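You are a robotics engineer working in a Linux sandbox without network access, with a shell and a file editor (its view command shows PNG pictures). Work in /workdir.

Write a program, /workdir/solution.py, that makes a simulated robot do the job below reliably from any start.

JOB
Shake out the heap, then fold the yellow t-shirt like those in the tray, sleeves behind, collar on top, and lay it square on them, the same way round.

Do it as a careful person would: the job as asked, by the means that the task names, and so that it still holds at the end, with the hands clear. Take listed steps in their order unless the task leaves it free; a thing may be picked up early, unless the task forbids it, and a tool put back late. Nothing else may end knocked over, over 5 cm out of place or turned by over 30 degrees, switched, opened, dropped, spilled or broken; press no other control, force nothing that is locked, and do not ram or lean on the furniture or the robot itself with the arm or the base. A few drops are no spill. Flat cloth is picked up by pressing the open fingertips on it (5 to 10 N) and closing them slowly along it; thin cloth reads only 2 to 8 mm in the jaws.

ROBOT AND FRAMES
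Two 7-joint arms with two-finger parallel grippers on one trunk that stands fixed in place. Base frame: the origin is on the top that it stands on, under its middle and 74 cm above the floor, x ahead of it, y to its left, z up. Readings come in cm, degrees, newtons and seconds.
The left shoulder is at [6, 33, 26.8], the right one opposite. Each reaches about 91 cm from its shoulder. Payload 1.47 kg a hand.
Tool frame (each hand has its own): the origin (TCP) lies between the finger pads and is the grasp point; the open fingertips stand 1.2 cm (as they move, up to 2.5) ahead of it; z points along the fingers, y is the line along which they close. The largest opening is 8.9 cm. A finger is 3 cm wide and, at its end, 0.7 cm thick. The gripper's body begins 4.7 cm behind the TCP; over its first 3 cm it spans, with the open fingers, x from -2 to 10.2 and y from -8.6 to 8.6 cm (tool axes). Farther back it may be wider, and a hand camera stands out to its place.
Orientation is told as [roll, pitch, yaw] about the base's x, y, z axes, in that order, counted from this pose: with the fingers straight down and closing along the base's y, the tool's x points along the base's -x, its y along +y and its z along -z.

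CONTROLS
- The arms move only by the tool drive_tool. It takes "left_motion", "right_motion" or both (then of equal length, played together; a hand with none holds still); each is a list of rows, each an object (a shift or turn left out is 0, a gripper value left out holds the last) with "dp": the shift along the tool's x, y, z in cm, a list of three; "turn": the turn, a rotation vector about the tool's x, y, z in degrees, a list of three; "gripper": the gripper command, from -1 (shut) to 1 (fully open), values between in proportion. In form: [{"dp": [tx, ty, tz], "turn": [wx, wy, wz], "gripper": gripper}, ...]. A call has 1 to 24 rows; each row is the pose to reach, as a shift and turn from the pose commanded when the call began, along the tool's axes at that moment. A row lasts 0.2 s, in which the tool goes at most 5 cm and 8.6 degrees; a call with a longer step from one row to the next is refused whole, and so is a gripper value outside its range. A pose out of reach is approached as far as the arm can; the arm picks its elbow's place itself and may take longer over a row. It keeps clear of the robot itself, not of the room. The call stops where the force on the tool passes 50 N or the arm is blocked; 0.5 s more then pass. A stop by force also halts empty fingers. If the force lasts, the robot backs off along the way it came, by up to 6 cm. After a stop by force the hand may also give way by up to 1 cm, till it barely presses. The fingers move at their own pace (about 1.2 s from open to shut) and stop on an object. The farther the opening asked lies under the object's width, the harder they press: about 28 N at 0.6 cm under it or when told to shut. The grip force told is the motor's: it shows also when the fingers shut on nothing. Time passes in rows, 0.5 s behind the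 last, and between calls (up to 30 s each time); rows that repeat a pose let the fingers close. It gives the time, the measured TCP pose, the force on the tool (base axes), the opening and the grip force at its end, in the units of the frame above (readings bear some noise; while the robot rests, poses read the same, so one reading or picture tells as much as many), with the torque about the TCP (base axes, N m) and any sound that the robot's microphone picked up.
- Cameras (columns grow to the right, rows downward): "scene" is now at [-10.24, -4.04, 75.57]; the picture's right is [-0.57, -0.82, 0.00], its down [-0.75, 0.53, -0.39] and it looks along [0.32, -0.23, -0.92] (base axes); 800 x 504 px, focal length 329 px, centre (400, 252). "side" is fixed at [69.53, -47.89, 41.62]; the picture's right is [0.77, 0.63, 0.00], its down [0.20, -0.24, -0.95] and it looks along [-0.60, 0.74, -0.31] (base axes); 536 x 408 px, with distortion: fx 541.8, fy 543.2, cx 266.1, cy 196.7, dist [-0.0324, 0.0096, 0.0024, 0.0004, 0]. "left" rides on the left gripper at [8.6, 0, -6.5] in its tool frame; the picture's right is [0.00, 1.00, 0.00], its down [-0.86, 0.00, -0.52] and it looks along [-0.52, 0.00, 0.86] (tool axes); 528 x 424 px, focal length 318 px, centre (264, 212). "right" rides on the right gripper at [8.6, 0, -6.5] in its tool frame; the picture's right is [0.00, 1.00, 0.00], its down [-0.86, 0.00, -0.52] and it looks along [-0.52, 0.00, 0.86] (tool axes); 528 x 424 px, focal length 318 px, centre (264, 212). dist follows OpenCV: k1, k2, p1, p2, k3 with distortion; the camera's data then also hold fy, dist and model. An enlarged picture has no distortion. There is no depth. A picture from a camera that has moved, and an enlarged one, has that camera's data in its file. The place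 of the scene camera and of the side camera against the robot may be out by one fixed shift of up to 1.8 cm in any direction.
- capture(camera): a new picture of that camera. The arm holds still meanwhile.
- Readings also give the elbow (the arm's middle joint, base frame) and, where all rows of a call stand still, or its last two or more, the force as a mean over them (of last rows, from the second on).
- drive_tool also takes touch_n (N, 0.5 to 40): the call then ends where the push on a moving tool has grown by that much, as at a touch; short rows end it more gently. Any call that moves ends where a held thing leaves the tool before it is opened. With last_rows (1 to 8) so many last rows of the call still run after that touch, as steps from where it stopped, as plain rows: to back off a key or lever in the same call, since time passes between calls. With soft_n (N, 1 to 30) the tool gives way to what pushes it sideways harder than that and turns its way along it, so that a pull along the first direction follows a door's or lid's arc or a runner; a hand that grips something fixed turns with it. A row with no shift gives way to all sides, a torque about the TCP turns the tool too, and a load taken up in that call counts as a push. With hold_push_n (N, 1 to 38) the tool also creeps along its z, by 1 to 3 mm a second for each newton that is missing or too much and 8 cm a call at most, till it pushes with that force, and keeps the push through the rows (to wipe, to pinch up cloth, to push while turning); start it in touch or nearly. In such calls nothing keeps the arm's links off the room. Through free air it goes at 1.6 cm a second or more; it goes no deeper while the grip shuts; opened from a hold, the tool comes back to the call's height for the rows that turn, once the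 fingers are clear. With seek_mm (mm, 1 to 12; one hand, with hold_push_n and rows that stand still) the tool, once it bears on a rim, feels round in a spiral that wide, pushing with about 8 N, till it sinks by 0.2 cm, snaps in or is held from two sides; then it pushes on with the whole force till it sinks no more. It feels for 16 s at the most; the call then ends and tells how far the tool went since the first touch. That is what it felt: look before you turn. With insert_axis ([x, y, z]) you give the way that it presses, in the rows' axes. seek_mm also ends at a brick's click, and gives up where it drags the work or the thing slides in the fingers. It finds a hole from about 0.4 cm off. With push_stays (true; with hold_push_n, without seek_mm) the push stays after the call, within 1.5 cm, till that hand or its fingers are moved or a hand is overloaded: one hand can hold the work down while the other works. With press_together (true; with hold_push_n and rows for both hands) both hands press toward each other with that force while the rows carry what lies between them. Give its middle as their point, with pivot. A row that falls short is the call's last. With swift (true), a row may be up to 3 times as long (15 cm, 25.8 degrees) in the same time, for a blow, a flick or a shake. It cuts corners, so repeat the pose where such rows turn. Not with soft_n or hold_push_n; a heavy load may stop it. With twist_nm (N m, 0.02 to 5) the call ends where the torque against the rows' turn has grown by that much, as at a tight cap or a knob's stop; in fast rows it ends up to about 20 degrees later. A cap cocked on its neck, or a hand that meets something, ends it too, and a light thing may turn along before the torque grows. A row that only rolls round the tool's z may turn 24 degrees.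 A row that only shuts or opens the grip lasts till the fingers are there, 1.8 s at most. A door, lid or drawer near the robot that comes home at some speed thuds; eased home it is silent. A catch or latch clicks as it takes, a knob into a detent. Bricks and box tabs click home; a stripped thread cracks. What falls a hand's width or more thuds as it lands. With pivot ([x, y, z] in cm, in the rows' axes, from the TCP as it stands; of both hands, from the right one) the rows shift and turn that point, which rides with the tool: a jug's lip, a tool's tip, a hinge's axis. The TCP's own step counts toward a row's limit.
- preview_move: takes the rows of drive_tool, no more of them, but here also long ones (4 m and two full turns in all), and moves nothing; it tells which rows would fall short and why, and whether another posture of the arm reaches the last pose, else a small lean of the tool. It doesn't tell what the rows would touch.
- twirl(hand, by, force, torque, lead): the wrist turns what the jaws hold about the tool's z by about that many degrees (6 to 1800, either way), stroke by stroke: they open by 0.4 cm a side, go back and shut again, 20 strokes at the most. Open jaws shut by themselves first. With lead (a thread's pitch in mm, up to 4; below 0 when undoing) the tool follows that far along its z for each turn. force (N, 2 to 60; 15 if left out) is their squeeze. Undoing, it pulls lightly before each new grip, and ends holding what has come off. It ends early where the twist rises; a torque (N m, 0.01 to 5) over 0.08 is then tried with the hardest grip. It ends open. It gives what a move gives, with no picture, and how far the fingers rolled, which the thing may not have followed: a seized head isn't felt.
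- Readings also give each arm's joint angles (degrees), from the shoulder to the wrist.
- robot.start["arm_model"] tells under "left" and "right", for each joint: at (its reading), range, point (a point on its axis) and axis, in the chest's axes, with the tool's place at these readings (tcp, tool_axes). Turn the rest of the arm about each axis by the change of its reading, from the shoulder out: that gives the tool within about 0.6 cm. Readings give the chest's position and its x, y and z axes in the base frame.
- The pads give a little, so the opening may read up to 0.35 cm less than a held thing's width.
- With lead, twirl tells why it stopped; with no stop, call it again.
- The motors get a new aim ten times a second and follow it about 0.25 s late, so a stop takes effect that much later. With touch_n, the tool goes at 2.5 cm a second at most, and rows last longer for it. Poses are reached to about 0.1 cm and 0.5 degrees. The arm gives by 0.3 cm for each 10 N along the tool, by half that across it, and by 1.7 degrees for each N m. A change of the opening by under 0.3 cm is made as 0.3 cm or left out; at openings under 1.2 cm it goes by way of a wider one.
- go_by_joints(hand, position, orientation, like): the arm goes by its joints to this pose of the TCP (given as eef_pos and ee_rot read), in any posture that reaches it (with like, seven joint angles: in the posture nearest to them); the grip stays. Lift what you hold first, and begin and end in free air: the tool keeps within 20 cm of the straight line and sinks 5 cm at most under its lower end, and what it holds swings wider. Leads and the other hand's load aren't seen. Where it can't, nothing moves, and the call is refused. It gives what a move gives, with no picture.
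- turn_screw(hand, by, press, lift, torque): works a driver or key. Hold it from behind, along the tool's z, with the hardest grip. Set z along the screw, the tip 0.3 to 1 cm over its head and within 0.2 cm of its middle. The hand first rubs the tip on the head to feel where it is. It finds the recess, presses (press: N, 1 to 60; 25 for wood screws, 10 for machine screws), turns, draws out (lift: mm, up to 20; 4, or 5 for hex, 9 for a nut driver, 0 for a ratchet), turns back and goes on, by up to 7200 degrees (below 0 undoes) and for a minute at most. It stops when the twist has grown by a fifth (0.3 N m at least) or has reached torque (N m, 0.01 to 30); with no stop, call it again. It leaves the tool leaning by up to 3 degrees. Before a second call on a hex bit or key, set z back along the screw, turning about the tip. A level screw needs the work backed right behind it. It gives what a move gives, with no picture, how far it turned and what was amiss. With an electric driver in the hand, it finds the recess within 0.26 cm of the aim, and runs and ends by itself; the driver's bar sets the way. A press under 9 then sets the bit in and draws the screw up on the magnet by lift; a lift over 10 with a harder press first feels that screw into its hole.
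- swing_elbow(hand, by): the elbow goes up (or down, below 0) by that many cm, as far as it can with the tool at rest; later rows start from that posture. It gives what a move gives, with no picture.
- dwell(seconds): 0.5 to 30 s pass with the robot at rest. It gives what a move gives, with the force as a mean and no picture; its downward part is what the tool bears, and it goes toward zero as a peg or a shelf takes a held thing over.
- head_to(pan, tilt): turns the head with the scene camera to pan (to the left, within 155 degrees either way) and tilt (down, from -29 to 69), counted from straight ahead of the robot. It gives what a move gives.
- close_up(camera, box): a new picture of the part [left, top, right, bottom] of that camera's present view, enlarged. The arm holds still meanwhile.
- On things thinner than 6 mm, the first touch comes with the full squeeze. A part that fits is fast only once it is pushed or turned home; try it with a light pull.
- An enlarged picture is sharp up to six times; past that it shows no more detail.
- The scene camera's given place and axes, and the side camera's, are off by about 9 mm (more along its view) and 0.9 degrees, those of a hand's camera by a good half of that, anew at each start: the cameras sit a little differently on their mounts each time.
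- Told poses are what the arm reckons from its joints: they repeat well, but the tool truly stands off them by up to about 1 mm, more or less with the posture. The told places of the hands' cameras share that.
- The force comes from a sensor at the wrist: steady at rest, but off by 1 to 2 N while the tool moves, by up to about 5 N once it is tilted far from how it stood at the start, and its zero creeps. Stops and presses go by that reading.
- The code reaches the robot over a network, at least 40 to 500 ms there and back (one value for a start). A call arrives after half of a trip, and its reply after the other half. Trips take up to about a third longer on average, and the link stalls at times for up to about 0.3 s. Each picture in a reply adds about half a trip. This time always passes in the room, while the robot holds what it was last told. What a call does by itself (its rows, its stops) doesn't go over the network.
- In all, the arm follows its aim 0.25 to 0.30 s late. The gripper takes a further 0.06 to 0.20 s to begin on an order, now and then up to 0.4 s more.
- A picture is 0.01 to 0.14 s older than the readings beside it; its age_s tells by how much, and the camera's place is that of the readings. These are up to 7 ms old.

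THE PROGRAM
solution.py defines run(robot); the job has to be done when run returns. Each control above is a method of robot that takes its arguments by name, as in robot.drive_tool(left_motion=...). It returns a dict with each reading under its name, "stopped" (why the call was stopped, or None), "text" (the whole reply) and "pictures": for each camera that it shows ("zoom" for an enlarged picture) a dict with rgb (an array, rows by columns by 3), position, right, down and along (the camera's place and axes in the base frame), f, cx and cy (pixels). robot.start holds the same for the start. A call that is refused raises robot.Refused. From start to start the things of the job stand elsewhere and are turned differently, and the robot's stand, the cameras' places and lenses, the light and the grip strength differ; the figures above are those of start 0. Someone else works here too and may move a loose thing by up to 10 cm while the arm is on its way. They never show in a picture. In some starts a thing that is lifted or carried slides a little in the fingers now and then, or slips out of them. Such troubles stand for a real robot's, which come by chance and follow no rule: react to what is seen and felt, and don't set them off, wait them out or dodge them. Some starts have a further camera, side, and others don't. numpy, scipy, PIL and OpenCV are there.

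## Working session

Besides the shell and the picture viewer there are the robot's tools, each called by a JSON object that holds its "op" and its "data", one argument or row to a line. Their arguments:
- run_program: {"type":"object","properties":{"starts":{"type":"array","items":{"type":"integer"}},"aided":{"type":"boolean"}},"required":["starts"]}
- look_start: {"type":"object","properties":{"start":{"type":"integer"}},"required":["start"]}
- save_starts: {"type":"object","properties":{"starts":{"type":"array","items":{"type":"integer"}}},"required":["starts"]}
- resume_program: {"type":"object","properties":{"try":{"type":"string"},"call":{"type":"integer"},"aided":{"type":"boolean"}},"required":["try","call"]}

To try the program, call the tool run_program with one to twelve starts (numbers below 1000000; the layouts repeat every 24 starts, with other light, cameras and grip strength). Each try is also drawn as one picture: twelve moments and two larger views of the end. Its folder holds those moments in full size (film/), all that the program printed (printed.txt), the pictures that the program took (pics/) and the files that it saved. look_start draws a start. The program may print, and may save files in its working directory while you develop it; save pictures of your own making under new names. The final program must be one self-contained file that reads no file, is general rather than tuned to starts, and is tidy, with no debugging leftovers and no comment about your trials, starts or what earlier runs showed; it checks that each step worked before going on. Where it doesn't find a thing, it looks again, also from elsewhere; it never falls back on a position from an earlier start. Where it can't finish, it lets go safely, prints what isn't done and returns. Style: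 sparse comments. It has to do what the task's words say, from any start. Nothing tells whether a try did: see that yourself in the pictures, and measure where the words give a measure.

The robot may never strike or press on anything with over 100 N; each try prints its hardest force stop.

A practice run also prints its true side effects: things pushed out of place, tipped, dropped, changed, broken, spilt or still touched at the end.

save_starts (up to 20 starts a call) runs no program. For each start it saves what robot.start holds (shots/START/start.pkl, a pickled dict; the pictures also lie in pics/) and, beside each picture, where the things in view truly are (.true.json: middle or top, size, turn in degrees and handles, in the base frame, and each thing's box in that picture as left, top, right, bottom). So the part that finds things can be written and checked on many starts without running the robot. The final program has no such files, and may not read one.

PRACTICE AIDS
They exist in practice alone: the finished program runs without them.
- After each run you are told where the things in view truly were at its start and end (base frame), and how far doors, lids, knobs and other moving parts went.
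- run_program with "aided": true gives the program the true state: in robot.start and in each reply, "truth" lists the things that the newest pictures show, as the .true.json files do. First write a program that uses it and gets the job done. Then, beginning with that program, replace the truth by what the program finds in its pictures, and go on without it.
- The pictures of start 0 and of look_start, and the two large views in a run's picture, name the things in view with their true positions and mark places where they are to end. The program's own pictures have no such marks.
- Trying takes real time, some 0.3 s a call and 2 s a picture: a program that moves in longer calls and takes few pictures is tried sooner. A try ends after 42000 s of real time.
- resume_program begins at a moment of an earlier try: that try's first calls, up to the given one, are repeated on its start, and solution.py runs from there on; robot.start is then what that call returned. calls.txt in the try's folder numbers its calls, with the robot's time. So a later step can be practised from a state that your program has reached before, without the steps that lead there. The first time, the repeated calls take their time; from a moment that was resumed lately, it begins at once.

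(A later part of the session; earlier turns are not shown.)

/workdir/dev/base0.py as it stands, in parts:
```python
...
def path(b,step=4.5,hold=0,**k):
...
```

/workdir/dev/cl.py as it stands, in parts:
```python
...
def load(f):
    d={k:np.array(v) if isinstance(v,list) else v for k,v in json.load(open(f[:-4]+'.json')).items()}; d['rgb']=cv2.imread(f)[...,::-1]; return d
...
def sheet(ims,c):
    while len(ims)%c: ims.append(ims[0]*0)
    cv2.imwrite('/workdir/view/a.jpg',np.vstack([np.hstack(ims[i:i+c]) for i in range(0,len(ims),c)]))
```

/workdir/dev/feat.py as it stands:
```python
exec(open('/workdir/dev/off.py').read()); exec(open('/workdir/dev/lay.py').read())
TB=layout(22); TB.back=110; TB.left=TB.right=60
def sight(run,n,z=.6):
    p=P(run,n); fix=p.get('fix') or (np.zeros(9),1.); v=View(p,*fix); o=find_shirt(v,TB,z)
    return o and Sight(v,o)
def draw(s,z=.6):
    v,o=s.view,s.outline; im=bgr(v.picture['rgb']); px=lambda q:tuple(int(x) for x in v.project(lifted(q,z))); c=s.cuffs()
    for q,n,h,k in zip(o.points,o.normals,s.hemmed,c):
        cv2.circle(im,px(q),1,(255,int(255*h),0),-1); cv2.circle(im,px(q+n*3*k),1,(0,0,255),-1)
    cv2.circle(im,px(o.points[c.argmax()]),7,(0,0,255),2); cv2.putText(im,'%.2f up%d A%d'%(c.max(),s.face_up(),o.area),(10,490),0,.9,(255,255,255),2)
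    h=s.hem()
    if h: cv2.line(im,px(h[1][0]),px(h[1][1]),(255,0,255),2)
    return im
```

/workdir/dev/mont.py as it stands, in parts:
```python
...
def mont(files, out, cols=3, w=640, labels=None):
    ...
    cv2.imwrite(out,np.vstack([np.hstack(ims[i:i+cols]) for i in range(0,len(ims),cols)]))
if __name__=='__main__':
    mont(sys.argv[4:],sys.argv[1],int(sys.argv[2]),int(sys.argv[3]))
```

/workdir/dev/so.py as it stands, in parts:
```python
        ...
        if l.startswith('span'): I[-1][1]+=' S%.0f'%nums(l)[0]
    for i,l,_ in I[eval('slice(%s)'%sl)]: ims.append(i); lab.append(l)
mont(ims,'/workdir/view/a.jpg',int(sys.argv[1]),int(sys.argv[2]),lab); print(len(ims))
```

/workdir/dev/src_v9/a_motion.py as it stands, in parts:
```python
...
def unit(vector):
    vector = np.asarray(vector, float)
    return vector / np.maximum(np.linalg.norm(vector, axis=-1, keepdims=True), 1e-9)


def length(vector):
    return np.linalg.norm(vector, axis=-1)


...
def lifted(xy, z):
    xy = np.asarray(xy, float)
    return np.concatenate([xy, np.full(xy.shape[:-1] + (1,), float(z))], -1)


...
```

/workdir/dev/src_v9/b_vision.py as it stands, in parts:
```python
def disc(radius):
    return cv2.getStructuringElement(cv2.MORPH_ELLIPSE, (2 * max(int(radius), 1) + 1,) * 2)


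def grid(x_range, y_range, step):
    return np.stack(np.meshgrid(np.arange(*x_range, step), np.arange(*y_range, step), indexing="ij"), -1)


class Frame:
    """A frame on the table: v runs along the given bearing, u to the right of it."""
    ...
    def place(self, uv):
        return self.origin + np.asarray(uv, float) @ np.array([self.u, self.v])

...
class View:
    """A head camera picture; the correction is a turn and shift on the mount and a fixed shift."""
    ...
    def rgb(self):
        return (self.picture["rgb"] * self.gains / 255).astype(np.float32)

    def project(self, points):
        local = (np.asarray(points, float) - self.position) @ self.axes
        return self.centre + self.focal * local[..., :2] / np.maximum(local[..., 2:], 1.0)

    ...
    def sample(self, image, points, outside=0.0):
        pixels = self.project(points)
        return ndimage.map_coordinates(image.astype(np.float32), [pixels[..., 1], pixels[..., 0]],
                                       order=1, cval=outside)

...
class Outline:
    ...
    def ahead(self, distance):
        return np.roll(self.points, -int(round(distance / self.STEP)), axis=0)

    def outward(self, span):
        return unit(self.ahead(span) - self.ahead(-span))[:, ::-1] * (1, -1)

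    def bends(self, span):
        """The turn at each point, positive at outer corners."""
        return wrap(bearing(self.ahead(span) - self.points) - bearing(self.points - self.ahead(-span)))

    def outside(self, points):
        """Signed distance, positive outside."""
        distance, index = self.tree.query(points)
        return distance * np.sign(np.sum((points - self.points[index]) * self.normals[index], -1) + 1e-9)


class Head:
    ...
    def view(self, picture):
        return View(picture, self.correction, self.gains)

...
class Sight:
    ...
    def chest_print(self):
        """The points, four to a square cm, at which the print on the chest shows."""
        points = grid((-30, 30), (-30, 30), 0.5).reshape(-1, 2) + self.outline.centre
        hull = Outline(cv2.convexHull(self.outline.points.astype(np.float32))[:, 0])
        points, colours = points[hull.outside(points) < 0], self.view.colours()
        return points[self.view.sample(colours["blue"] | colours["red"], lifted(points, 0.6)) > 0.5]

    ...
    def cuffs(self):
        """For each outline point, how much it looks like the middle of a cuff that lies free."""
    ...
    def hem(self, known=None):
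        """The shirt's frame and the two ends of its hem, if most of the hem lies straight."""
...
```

View /workdir/view/a.jpg

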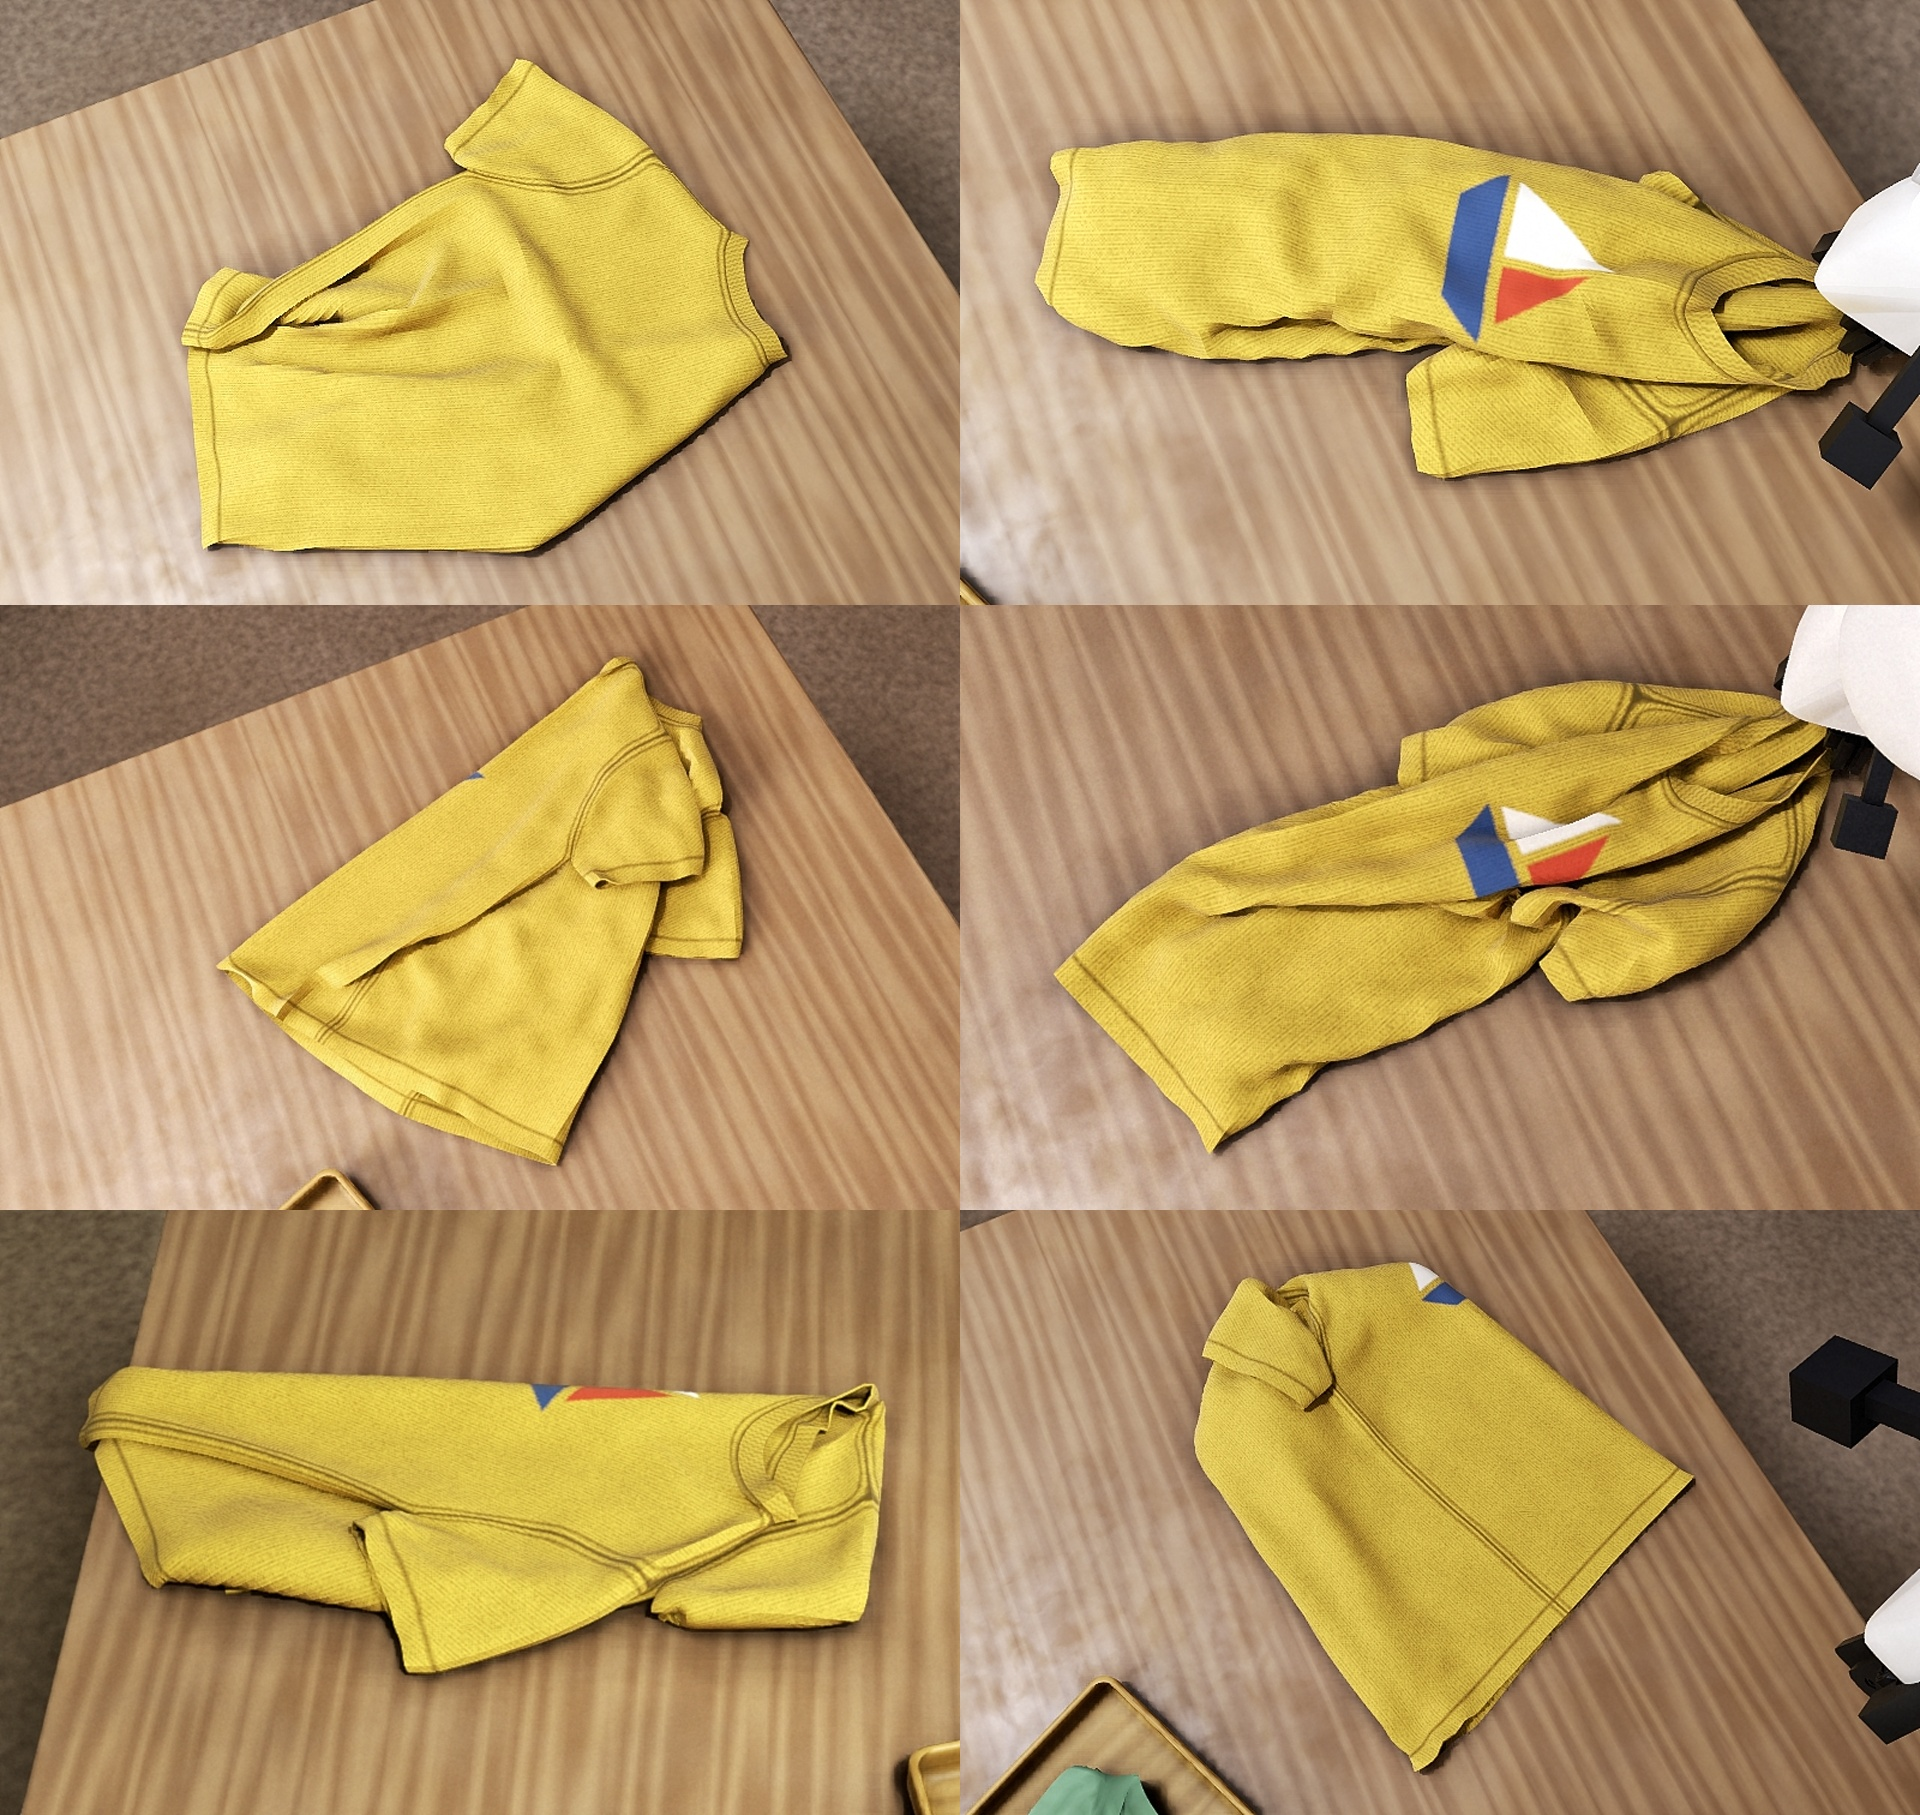

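```bash
cd /workdir; cat > dev/ds.py <<'E'
# collects the shake-out sights with truth
exec(open('/workdir/dev/cl.py').read())
def nums(l): return [float(x) for x in re.findall(r'-?\d+\.?\d*(?:e-?\d+)?',l)]
D=[]
for d in sorted(glob.glob('/workdir/runs/0[2-9]*')):
    r=os.path.basename(d)
    if not os.path.exists(d+'/log.txt'): continue
    st='';forced=False;cur=None;k=0
    for l in open(d+'/log.txt'):
        if l[0]=='#': n=int(l.split()[0][1:])
        if 'Starting over' in l: forced=True
        if l.startswith('STAGE'): st=l.split()[1]; k=0
        if l.startswith('SEE') and st=='shake_out' and os.path.exists(d+'/p%03d.pkl'%n):
            p=P(r,n); t=[t for t in p['truth'] or [] if 'yellow' in t['name']]
            if t: cur=dict(r=r,n=n,k=k,again=forced,corners=np.array(t[0]['own_corners']),neck=np.array(t[0]['neck']),cuff=[],flat=None,hem=False); D.append(cur)
            k+=1
        if cur and l.startswith('cuff'): cur['cuff'].append((l[5],nums(l)))
        if cur and l.startswith('flat '): cur['flat']=nums(l)
        if cur and l.startswith('hem [['): cur['hem']=True
pickle.dump(D,open('/workdir/dev/ds.pkl','wb')); print(len(D),sum(d['again'] for d in D),sum(bool(d['cuff']) for d in D),sum(bool(d['cuff']) and d['again'] for d in D))
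E
python3 dev/ds.py; cat > /tmp/v.py <<'E'
exec(open('/workdir/dev/cl.py').read())
def seams(view,outline):
    scale=view.scale(lifted(outline.centre,.6))
    g=cv2.GaussianBlur(np.log(view.rgb[...,:2].mean(-1)+.02),(0,0),.06*scale)
    groove=cv2.morphologyEx(g,cv2.MORPH_BLACKHAT,disc(.25*scale))
    return cv2.GaussianBlur(np.clip((groove-.05)/.08,0,1),(0,0),.3*scale)
ims=[]
for r,n in(('506',299),('506',310),('523',317),('512',272),('526',260),('508',368),('508',240),('521',273),('523',236)):
    s=sight('051_start'+r,n); m=seams(s.view,s.outline); ims.append(cv2.resize(cv2.applyColorMap((np.clip(m*1.5,0,1)*255).astype(np.uint8),cv2.COLORMAP_INFERNO),None,fx=.8,fy=.8))
sheet(ims,3)
E
python3 /tmp/v.py
```

```text
995 306 668 199
```

View /workdir/view/a.jpg

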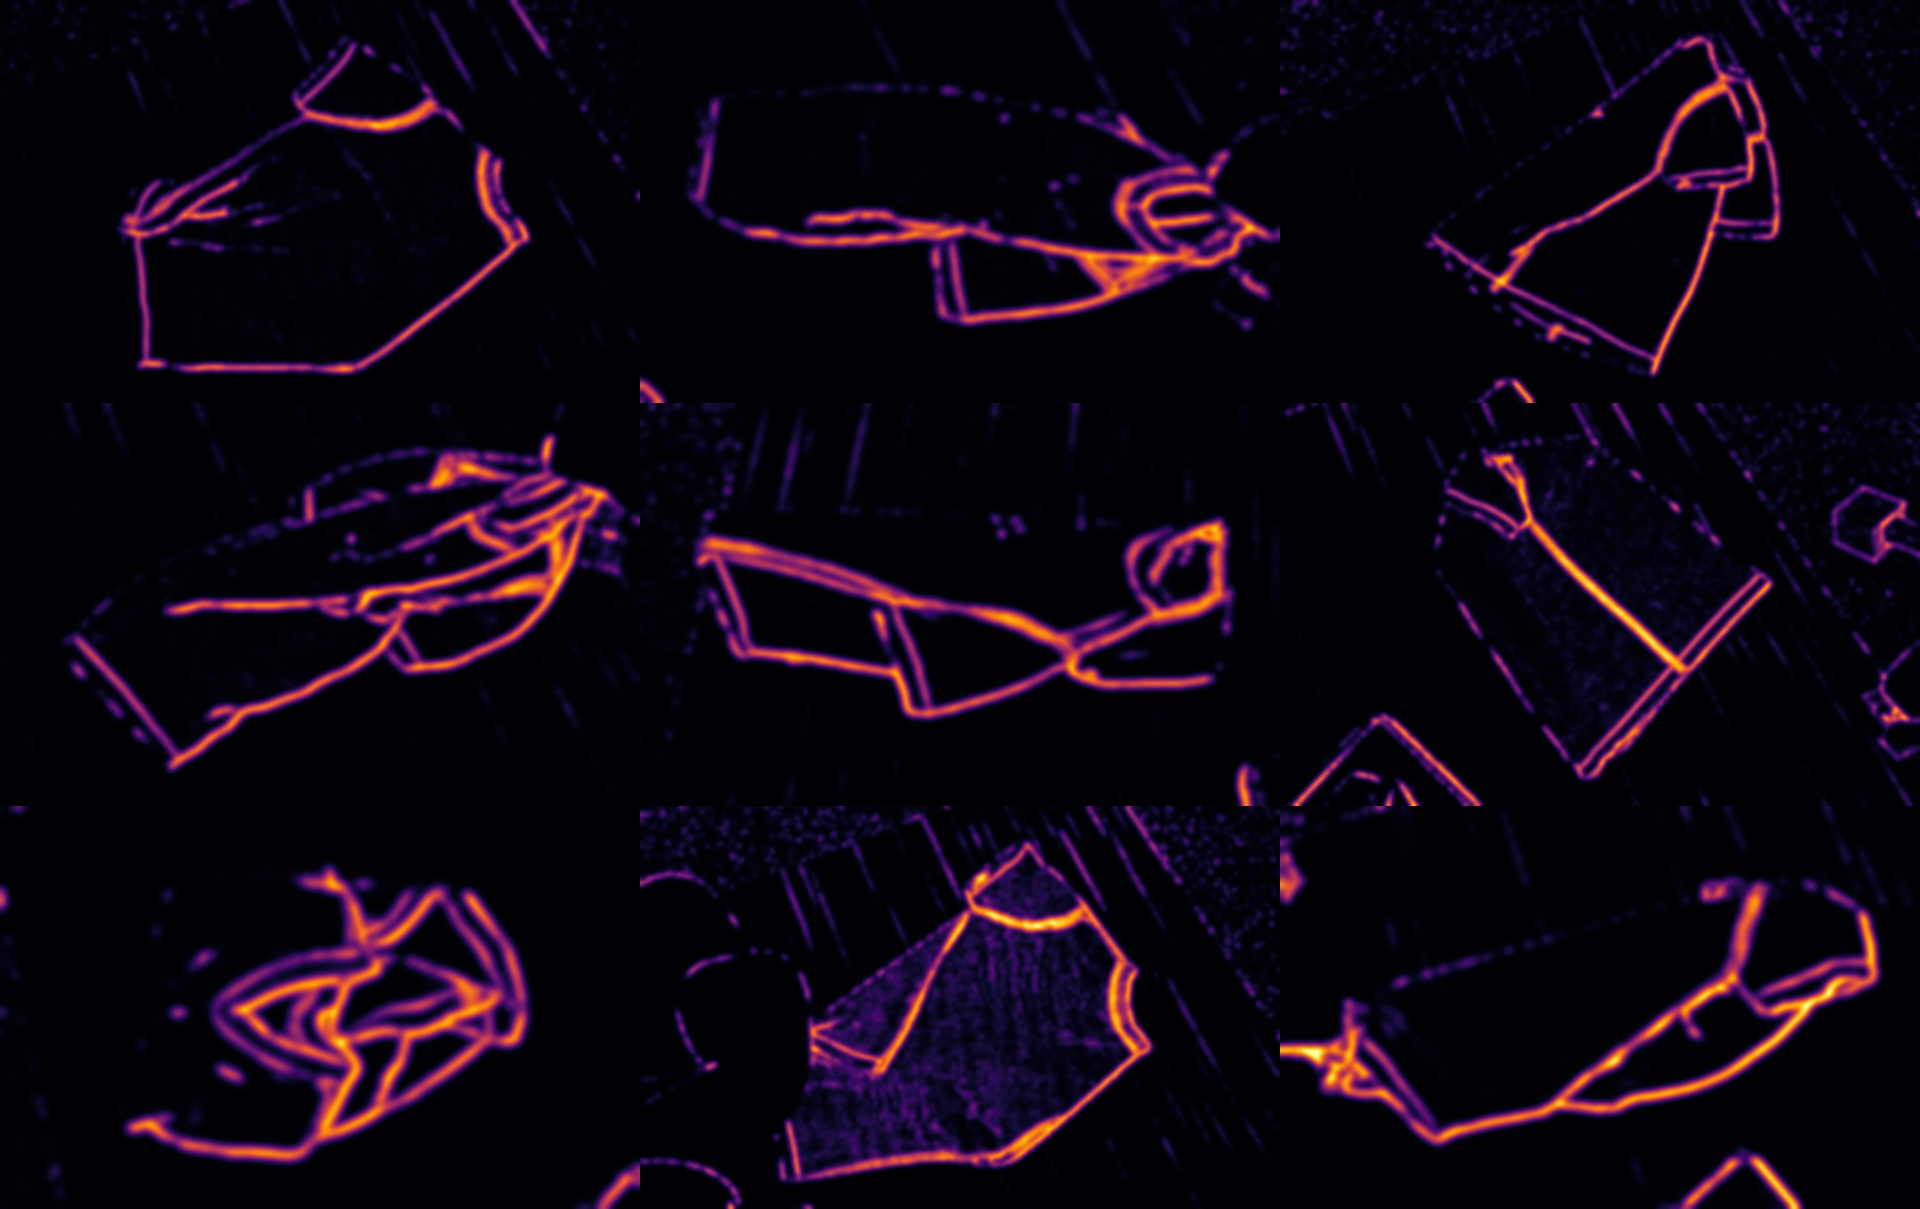

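```bash
cd /workdir; cat > /tmp/v.py <<'E'
exec(open('/workdir/dev/cl.py').read())
def seams(view,outline):
    scale=view.scale(lifted(outline.centre,.6))
    g=cv2.GaussianBlur(np.log(view.rgb[...,:2].mean(-1)+.02),(0,0),.06*scale)
    ridge=cv2.morphologyEx(g,cv2.MORPH_TOPHAT,disc(.25*scale))
    groove=cv2.morphologyEx(g,cv2.MORPH_BLACKHAT,disc(.25*scale))
    a=cv2.GaussianBlur(np.minimum(ridge,.15),(0,0),.3*scale); b=cv2.GaussianBlur(np.minimum(groove,.25),(0,0),.3*scale)
    base=np.median(view.sample(a,lifted(outline.centre+.6*(outline.points-outline.centre),.6))); print(scale,base)
    return (np.minimum(a,b)-base)/.05
ims=[]
for r,n in(('506',299),('506',310),('523',317),('512',272),('526',260),('508',368),('508',240),('521',273),('523',236)):
    s=sight('051_start'+r,n); m=seams(s.view,s.outline); ims.append(cv2.resize(cv2.applyColorMap((np.clip(m,0,1)*255).astype(np.uint8),cv2.COLORMAP_INFERNO),None,fx=.8,fy=.8))
sheet(ims,3)
E
python3 /tmp/v.py
```

```text
11.663332871245121 0.015600342
15.141184038399368 0.01536059
10.533037223016672 0.013543728
14.808690505282993 0.017321788
15.061812780028918 0.011299189
10.368439441590729 0.022771884
18.97850092896977 0.013243642
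10.661898216382857 0.031332936
16.214314523860722 0.013774289
```

View /workdir/view/a.jpg

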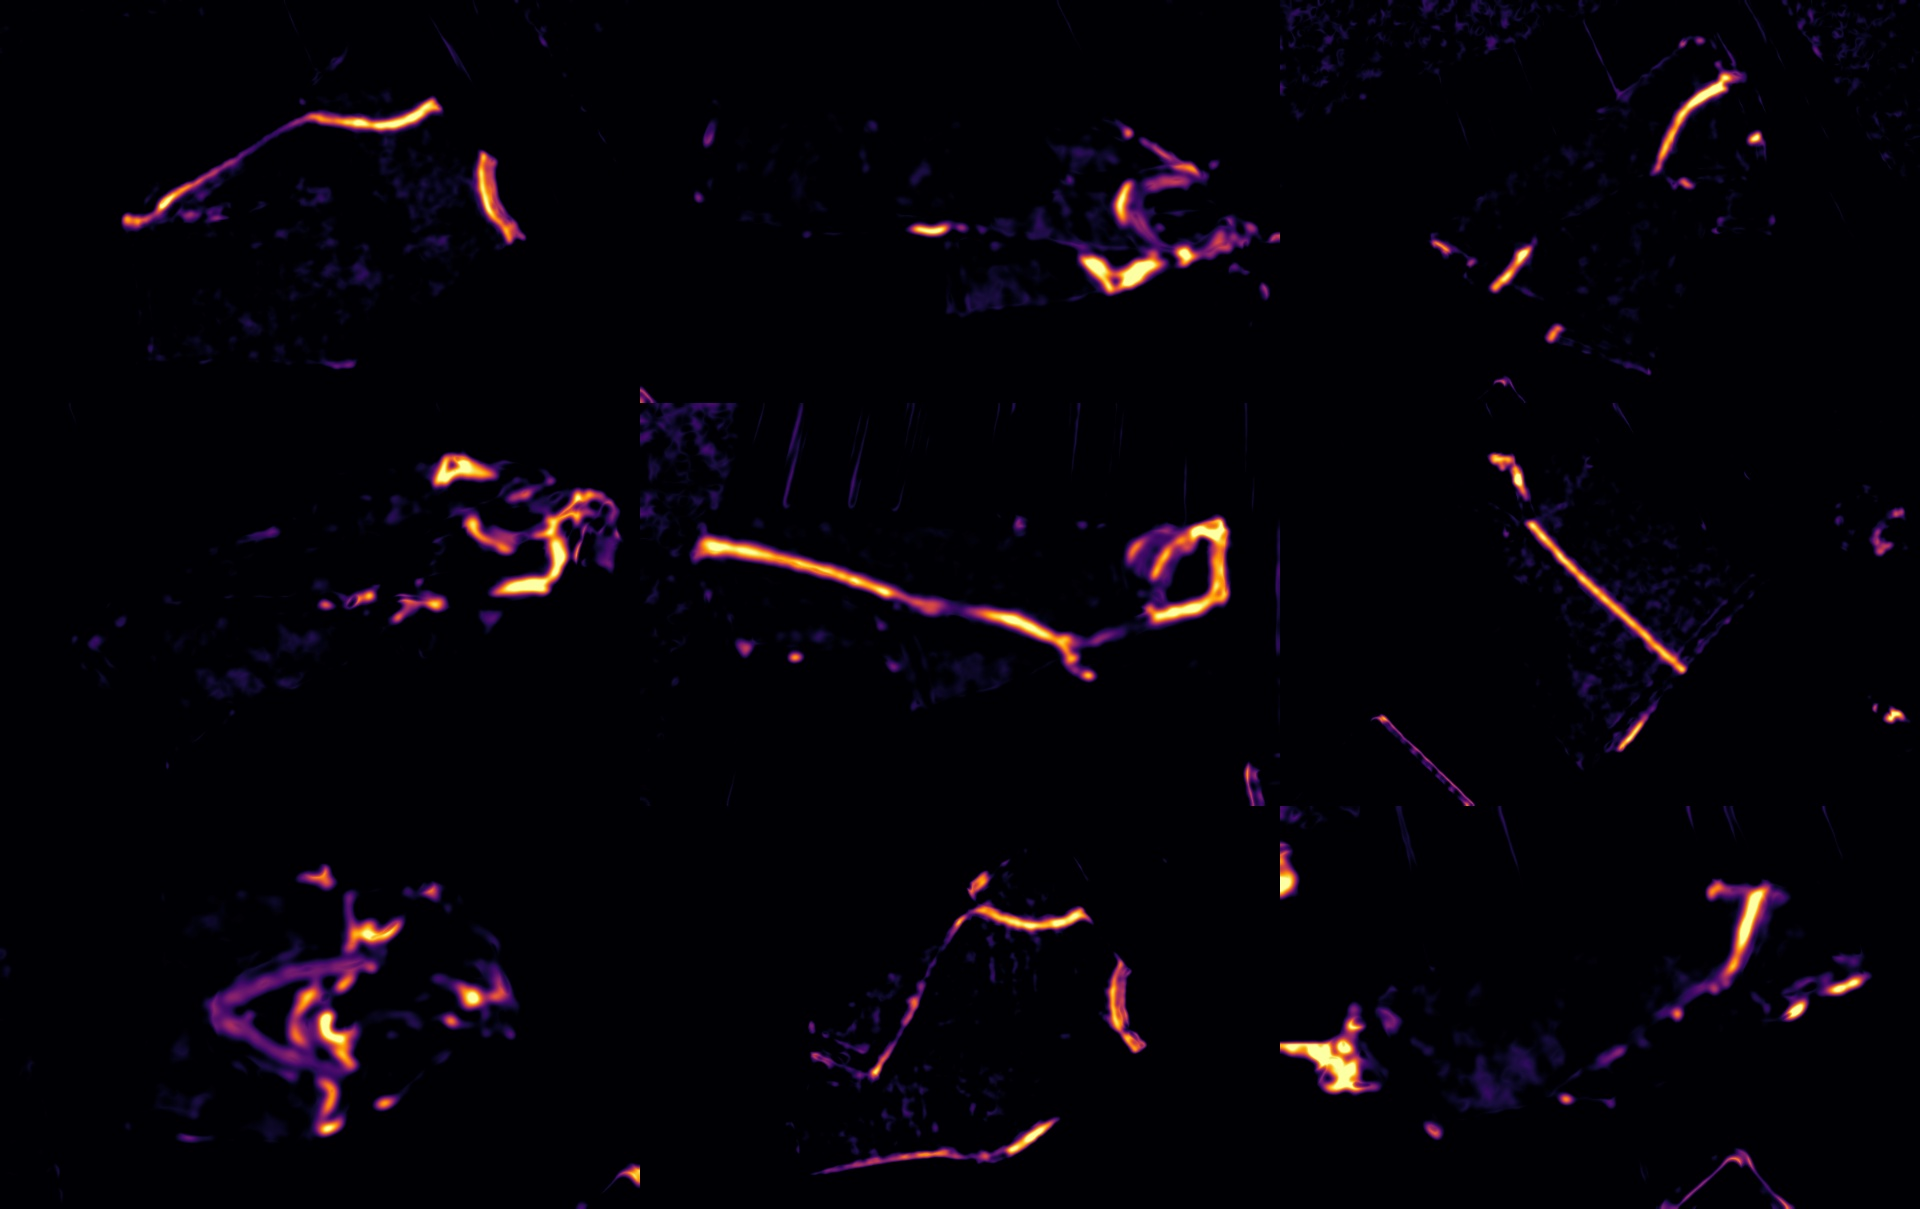

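```bash
cd /workdir; nproc; cat > dev/ft.py <<'E'
exec(open('/workdir/dev/cl.py').read())
from multiprocessing import Pool
cv2.setNumThreads(1)
def seam_map(view,outline):
    scale=view.scale(lifted(outline.centre,.6))
    g=cv2.GaussianBlur(np.log(view.rgb[...,:2].mean(-1)+.02),(0,0),.06*scale)
    a,b=(cv2.GaussianBlur(np.minimum(cv2.morphologyEx(g,k,disc(.25*scale)),.15),(0,0),.3*scale) for k in(cv2.MORPH_TOPHAT,cv2.MORPH_BLACKHAT))
    m=np.minimum(a,b)
    base=np.median(view.sample(m,lifted(outline.centre+.6*(outline.points-outline.centre),.6)))
    return np.clip((m-base-.008)/.025,0,1)
def one(d):
    s=sight(d['r'],d['n'])
    if not s: return None
    o=s.outline; m=seam_map(s.view,o); n=o.outward(1.5)
    dep=np.arange(.5,16,.25); lat=np.arange(-4,4.1,1.)
    pts=o.points[:,None,None]-n[:,None,None]*dep[:,None]+(n[:,::-1]*(1,-1))[:,None,None]*lat[:,None,None]
    S=s.view.sample(m,lifted(pts,.6))*(o.outside(pts[:,:,::4]).repeat(4,2)[:,:,:len(dep)]<0)
    rec=lambda a,b:np.clip(np.sum(unit(o.ahead(a)-o.ahead(b))*n,-1),0,.85)/.85
    free=np.max([(.4+rec(sp,sp+2.5))*(.4+rec(-sp,-sp-2.5)) for sp in(4,5.5)],0)
    return dict(d,pts=o.points,n1=n,S=S.astype(np.float16),old=s.cuffs(),hemmed=s.hemmed,free=free,bend2=o.bends(2.),bend35=o.bends(3.5),centre=o.centre,prn=s.chest_print(),area=o.area)
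if __name__=='__main__':
    D=pickle.load(open('/workdir/dev/ds.pkl','rb'))
    with Pool(os.cpu_count()) as p: F=[f for f in p.map(one,D,8) if f]
    pickle.dump(F,open('/tmp/ft.pkl','wb')); print(len(F))
E
time python3 dev/ft.py
```

```text
2
995
real	1m0.055s
user	1m51.681s
sys	0m5.639s
```

```bash
cd /workdir; cat > dev/ft2.py <<'E'
exec(open('/workdir/dev/cl.py').read())
F=pickle.load(open('/tmp/ft.pkl','rb')); dep=np.arange(.5,16,.25)
sm=lambda x,n=9:ndimage.uniform_filter1d(x,n,mode='wrap')
for f in F:
    S=f['S'].astype(np.float32); f['lab']=np.min([length(f['pts']-c[:2]) for c in f['corners'][2:]],0)
    f['near']=S[:,2:7][:,:,(dep>1.2)&(dep<3.6)].max(2).mean(1)
    arm=S[:,:,(dep>5.5)&(dep<14)].max(2); f['arm']=np.sort(arm,1)[:,-5:].mean(1)
    f['out']=length(f['pts']-f['centre']); f['out']/=f['out'].max()
    f['long']=ndimage.uniform_filter1d(f['hemmed']*(np.abs(f['bend35'])<40),81,mode='wrap')
G=[f for f in F if f['again'] and f['cuff'] and f['k']!=1]
T=[f for f in F if f['cuff'] and f['k']==1]
H=[f for f in F if not f['again'] and f['cuff'] and f['k']==0]
def score(f,a=.2,b=.3,c=.8,e=1,g=.7):
    return sm((f['hemmed']+a)*f['free']/2/(1+(f['bend2']/45)**2)*f['out']**e*(b+f['arm'])*(1-c*f['near'])*(1-g*np.clip((f['long']-.45)/.3,0,1)))
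def acc(X,fn): return np.mean([f['lab'][fn(f).argmax()]<7.5 for f in X])
if __name__=='__main__':
    print(len(G),len(T),len(H))
    for nm,fn in [('old',lambda f:f['old'])]+[(str(k),lambda f,k=k:score(f,**k)) for k in({},dict(b=.1),dict(b=1),dict(c=0),dict(c=.95),dict(e=0),dict(e=.5),dict(g=0),dict(a=.1),dict(a=.05,b=.15,e=.5))]:
        print(nm,[round(acc(X,fn),2) for X in(G,T,H)])
E
python3 dev/ft2.py
```

```text
159 169 135
old [np.float64(0.35), np.float64(0.85), np.float64(0.96)]
{} [np.float64(0.42), np.float64(0.88), np.float64(0.98)]
{'b': 0.1} [np.float64(0.42), np.float64(0.89), np.float64(0.99)]
{'b': 1} [np.float64(0.4), np.float64(0.88), np.float64(0.98)]
{'c': 0} [np.float64(0.42), np.float64(0.86), np.float64(0.98)]
{'c': 0.95} [np.float64(0.42), np.float64(0.88), np.float64(0.98)]
{'e': 0} [np.float64(0.43), np.float64(0.89), np.float64(1.0)]
{'e': 0.5} [np.float64(0.42), np.float64(0.89), np.float64(0.99)]
{'g': 0} [np.float64(0.42), np.float64(0.88), np.float64(0.98)]
{'a': 0.1} [np.float64(0.41), np.float64(0.88), np.float64(0.98)]
{'a': 0.05, 'b': 0.15, 'e': 0.5} [np.float64(0.42), np.float64(0.89), np.float64(0.99)]
```

```bash
cd /workdir; cat > /tmp/v.py <<'E'
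exec(open('/workdir/dev/ft2.py').read().replace("__name__=='__main__'","0"))
X=[f for f in G if f['r'][:3]=='051']; ims=[];lab=[]; print(len(X))
for f in X[eval('slice(%s)'%sys.argv[1])]:
    p=P(f['r'],f['n']); v=View(p,*p['fix']); im=bgr(p['rgb']); sc=score(f,a=.1,b=.15,e=.4); px=lambda q:tuple(int(x) for x in v.project(lifted(q,.6)))
    for q,n,k in zip(f['pts'],f['n1'],sc): cv2.circle(im,px(q+n*(.3+4*k)),2,(0,0,255),-1)
    cv2.circle(im,px(f['pts'][sc.argmax()]),14,(0,255,0) if f['lab'][sc.argmax()]<7.5 else (0,0,255),4)
    for c in f['corners'][2:]: cv2.circle(im,px(c[:2]),7,(255,0,0),-1)
    ims.append(im); lab.append('%s %d %.2f'%(f['r'][9:],f['n'],sc.max()))
mont(ims,'/workdir/view/a.jpg',7,280,lab)
E
python3 /tmp/v.py 0,63
```

```text
66
```

View /workdir/view/a.jpg

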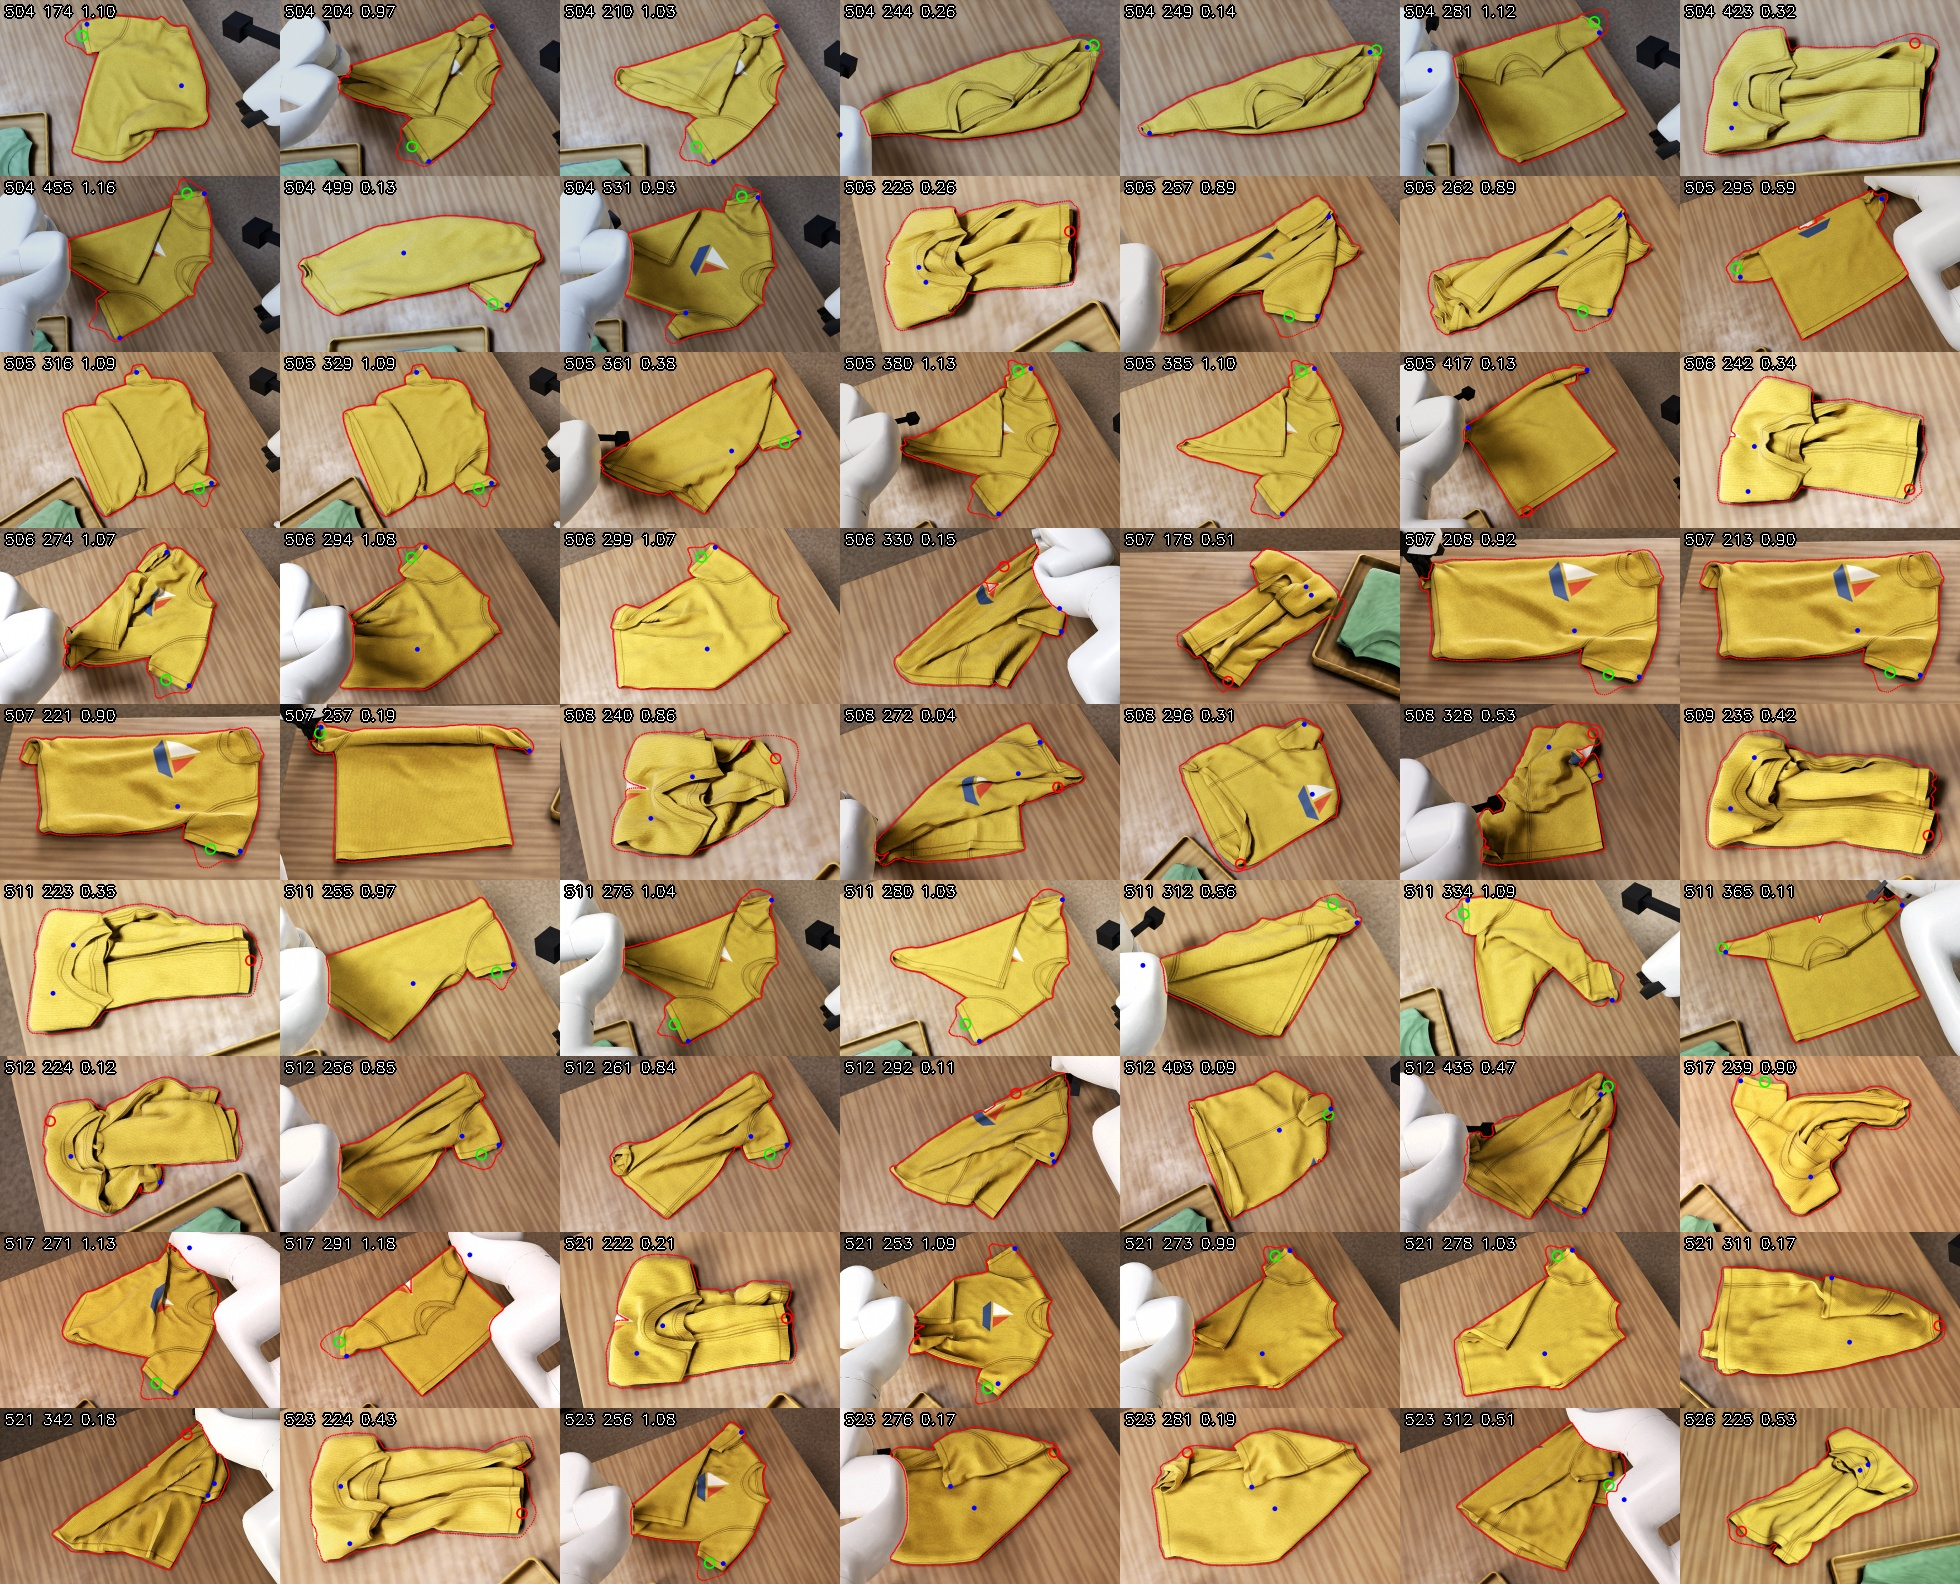

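```bash
cd /workdir; cat > /tmp/v.py <<'E'
exec(open('/workdir/dev/ft2.py').read().replace("__name__=='__main__'","0"))
exec(open('/workdir/dev/ft.py').read().split('def one')[0].split('cv2.setNumThreads(1)')[1])
sc=lambda f:score(f,a=.1,b=.15,e=.4)
print('heap',[(f['r'][:3]+f['r'][9:],round(sc(f).max(),2),int(f['lab'][sc(f).argmax()])) for f in H if f['r'][:3]>'034' and sc(f).max()<.8]); print(np.percentile([sc(f).max() for f in H if f['r'][:3]>'034'],[0,10,50,90]))
R=[]
for f in F:
    if f['hem'] and f['r'][:3]>'034':
        s=sight(f['r'],f['n']); h=s.hem() or s.hem(Frame(f['flat'][:2],f['flat'][2]) if f['flat'] else None)
        if not h: continue
        fr,ends=h; half=length(ends[0]-ends[1])/2; m=seam_map(s.view,s.outline)
        S=s.view.sample(m,lifted(fr.place(grid((5-half,half-5),(3,10),.25)),.6)); x=S.max(0).mean()
        off=np.mean([min(length(e-c[:2]) for c in f['corners'][:2]) for e in ends]); R.append((round(x,2),round(off,1),f['r'][:3]+f['r'][9:],f['n']))
R=np.array(R,object)
for lo,hi in((0,2.5),(2.5,5),(5,8),(8,99)):
    x=np.array([r[0] for r in R if lo<=r[1]<hi],float); print(lo,hi,len(x),np.percentile(x,[0,10,25,50,75,90,100]))
print([tuple(r) for r in R if r[1]<5 and r[0]>.2]); print([tuple(r) for r in R if r[1]>=5 and r[0]<.5])
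E
python3 /tmp/v.py | sed 's/np.float[0-9]*//g'
```

```text
heap [('035289', (0.64), 1), ('035290', (0.6), 2), ('035292', (0.65), 3), ('035293', (0.61), 0), ('035295', (0.65), 0), ('035299', (0.7), 1), ('035301', (0.59), 2), ('035302', (0.74), 2), ('035305', (0.7), 1), ('035307', (0.61), 2), ('035309', (0.55), 4), ('039336', (0.46), 3), ('039339', (0.36), 1), ('039342', (0.68), 1), ('039344', (0.64), 3), ('039345', (0.3), 2), ('039348', (0.53), 3), ('039351', (0.69), 2), ('039352', (0.61), 3), ('039354', (0.37), 2), ('039356', (0.29), 2), ('039358', (0.77), 2), ('039359', (0.6), 3), ('040360', (0.52), 2), ('040363', (0.35), 1), ('040366', (0.64), 1), ('040367', (0.53), 3), ('040371', (0.7), 3), ('040375', (0.61), 2), ('040376', (0.54), 2), ('040378', (0.37), 1), ('040379', (0.62), 4), ('040380', (0.24), 2), ('040381', (0.71), 4), ('040387', (0.36), 2), ('043432', (0.62), 2), ('043433', (0.59), 3), ('043434', (0.6), 2), ('043436', (0.62), 1), ('043437', (0.55), 1), ('043439', (0.54), 2), ('043440', (0.63), 2), ('043445', (0.61), 3), ('043447', (0.65), 1), ('043451', (0.57), 2), ('043453', (0.56), 3), ('043455', (0.59), 4), ('045456', (0.54), 1), ('045457', (0.57), 2), ('045458', (0.59), 2), ('045460', (0.68), 2), ('045461', (0.55), 2), ('045463', (0.6), 3), ('045464', (0.63), 2), ('045469', (0.75), 3), ('045471', (0.56), 1), ('045475', (0.57), 1), ('045477', (0.64), 1), ('045479', (0.55), 0), ('050480', (0.61), 2), ('050481', (0.5), 3), ('050482', (0.79), 1), ('050484', (0.7), 2), ('050485', (0.66), 1), ('050487', (0.55), 3), ('050488', (0.65), 3), ('050493', (0.63), 2), ('050497', (0.56), 3), ('050499', (0.61), 3), ('050503', (0.68), 4), ('051504', (0.55), 3), ('051505', (0.67), 2), ('051506', (0.66), 2), ('051507', (0.35), 1), ('051508', (0.68), 1), ('051509', (0.61),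 2), ('051511', (0.55), 1), ('051512', (0.68), 1), ('051517', (0.54), 1), ('051521', (0.73), 2), ('051523', (0.54), 2), ('051526', (0.74), 2)]
[0.2 0.5 0.6 0.8]
0 2.5 118 [0.  0.  0.  0.  0.  0.  0.5]
2.5 5 2 [0.1 0.1 0.1 0.1 0.1 0.1 0.1]
5 8 2 [0.  0.1 0.2 0.5 0.7 0.8 0.9]
8 99 81 [0.  0.4 1.  1.  1.  1.  1. ]
[((0.3), (2.1), '051509', 268), ((0.53), (1.9), '051511', 317)]
[((0.15), (12.1), '035299', 130), ((0.0), (7.4), '051504', 158), ((0.01), (9.4), '051508', 277), ((0.03), (19.6), '051512', 331), ((0.36), (8.8), '051512', 478), ((0.29), (8.8), '051512', 495), ((0.15), (8.8), '051512', 511), ((0.11), (8.4), '051512', 528), ((0.18), (8.2), '051512', 545), ((0.19), (8.2), '051512', 561), ((0.39), (11.1), '051523', 317)]
```

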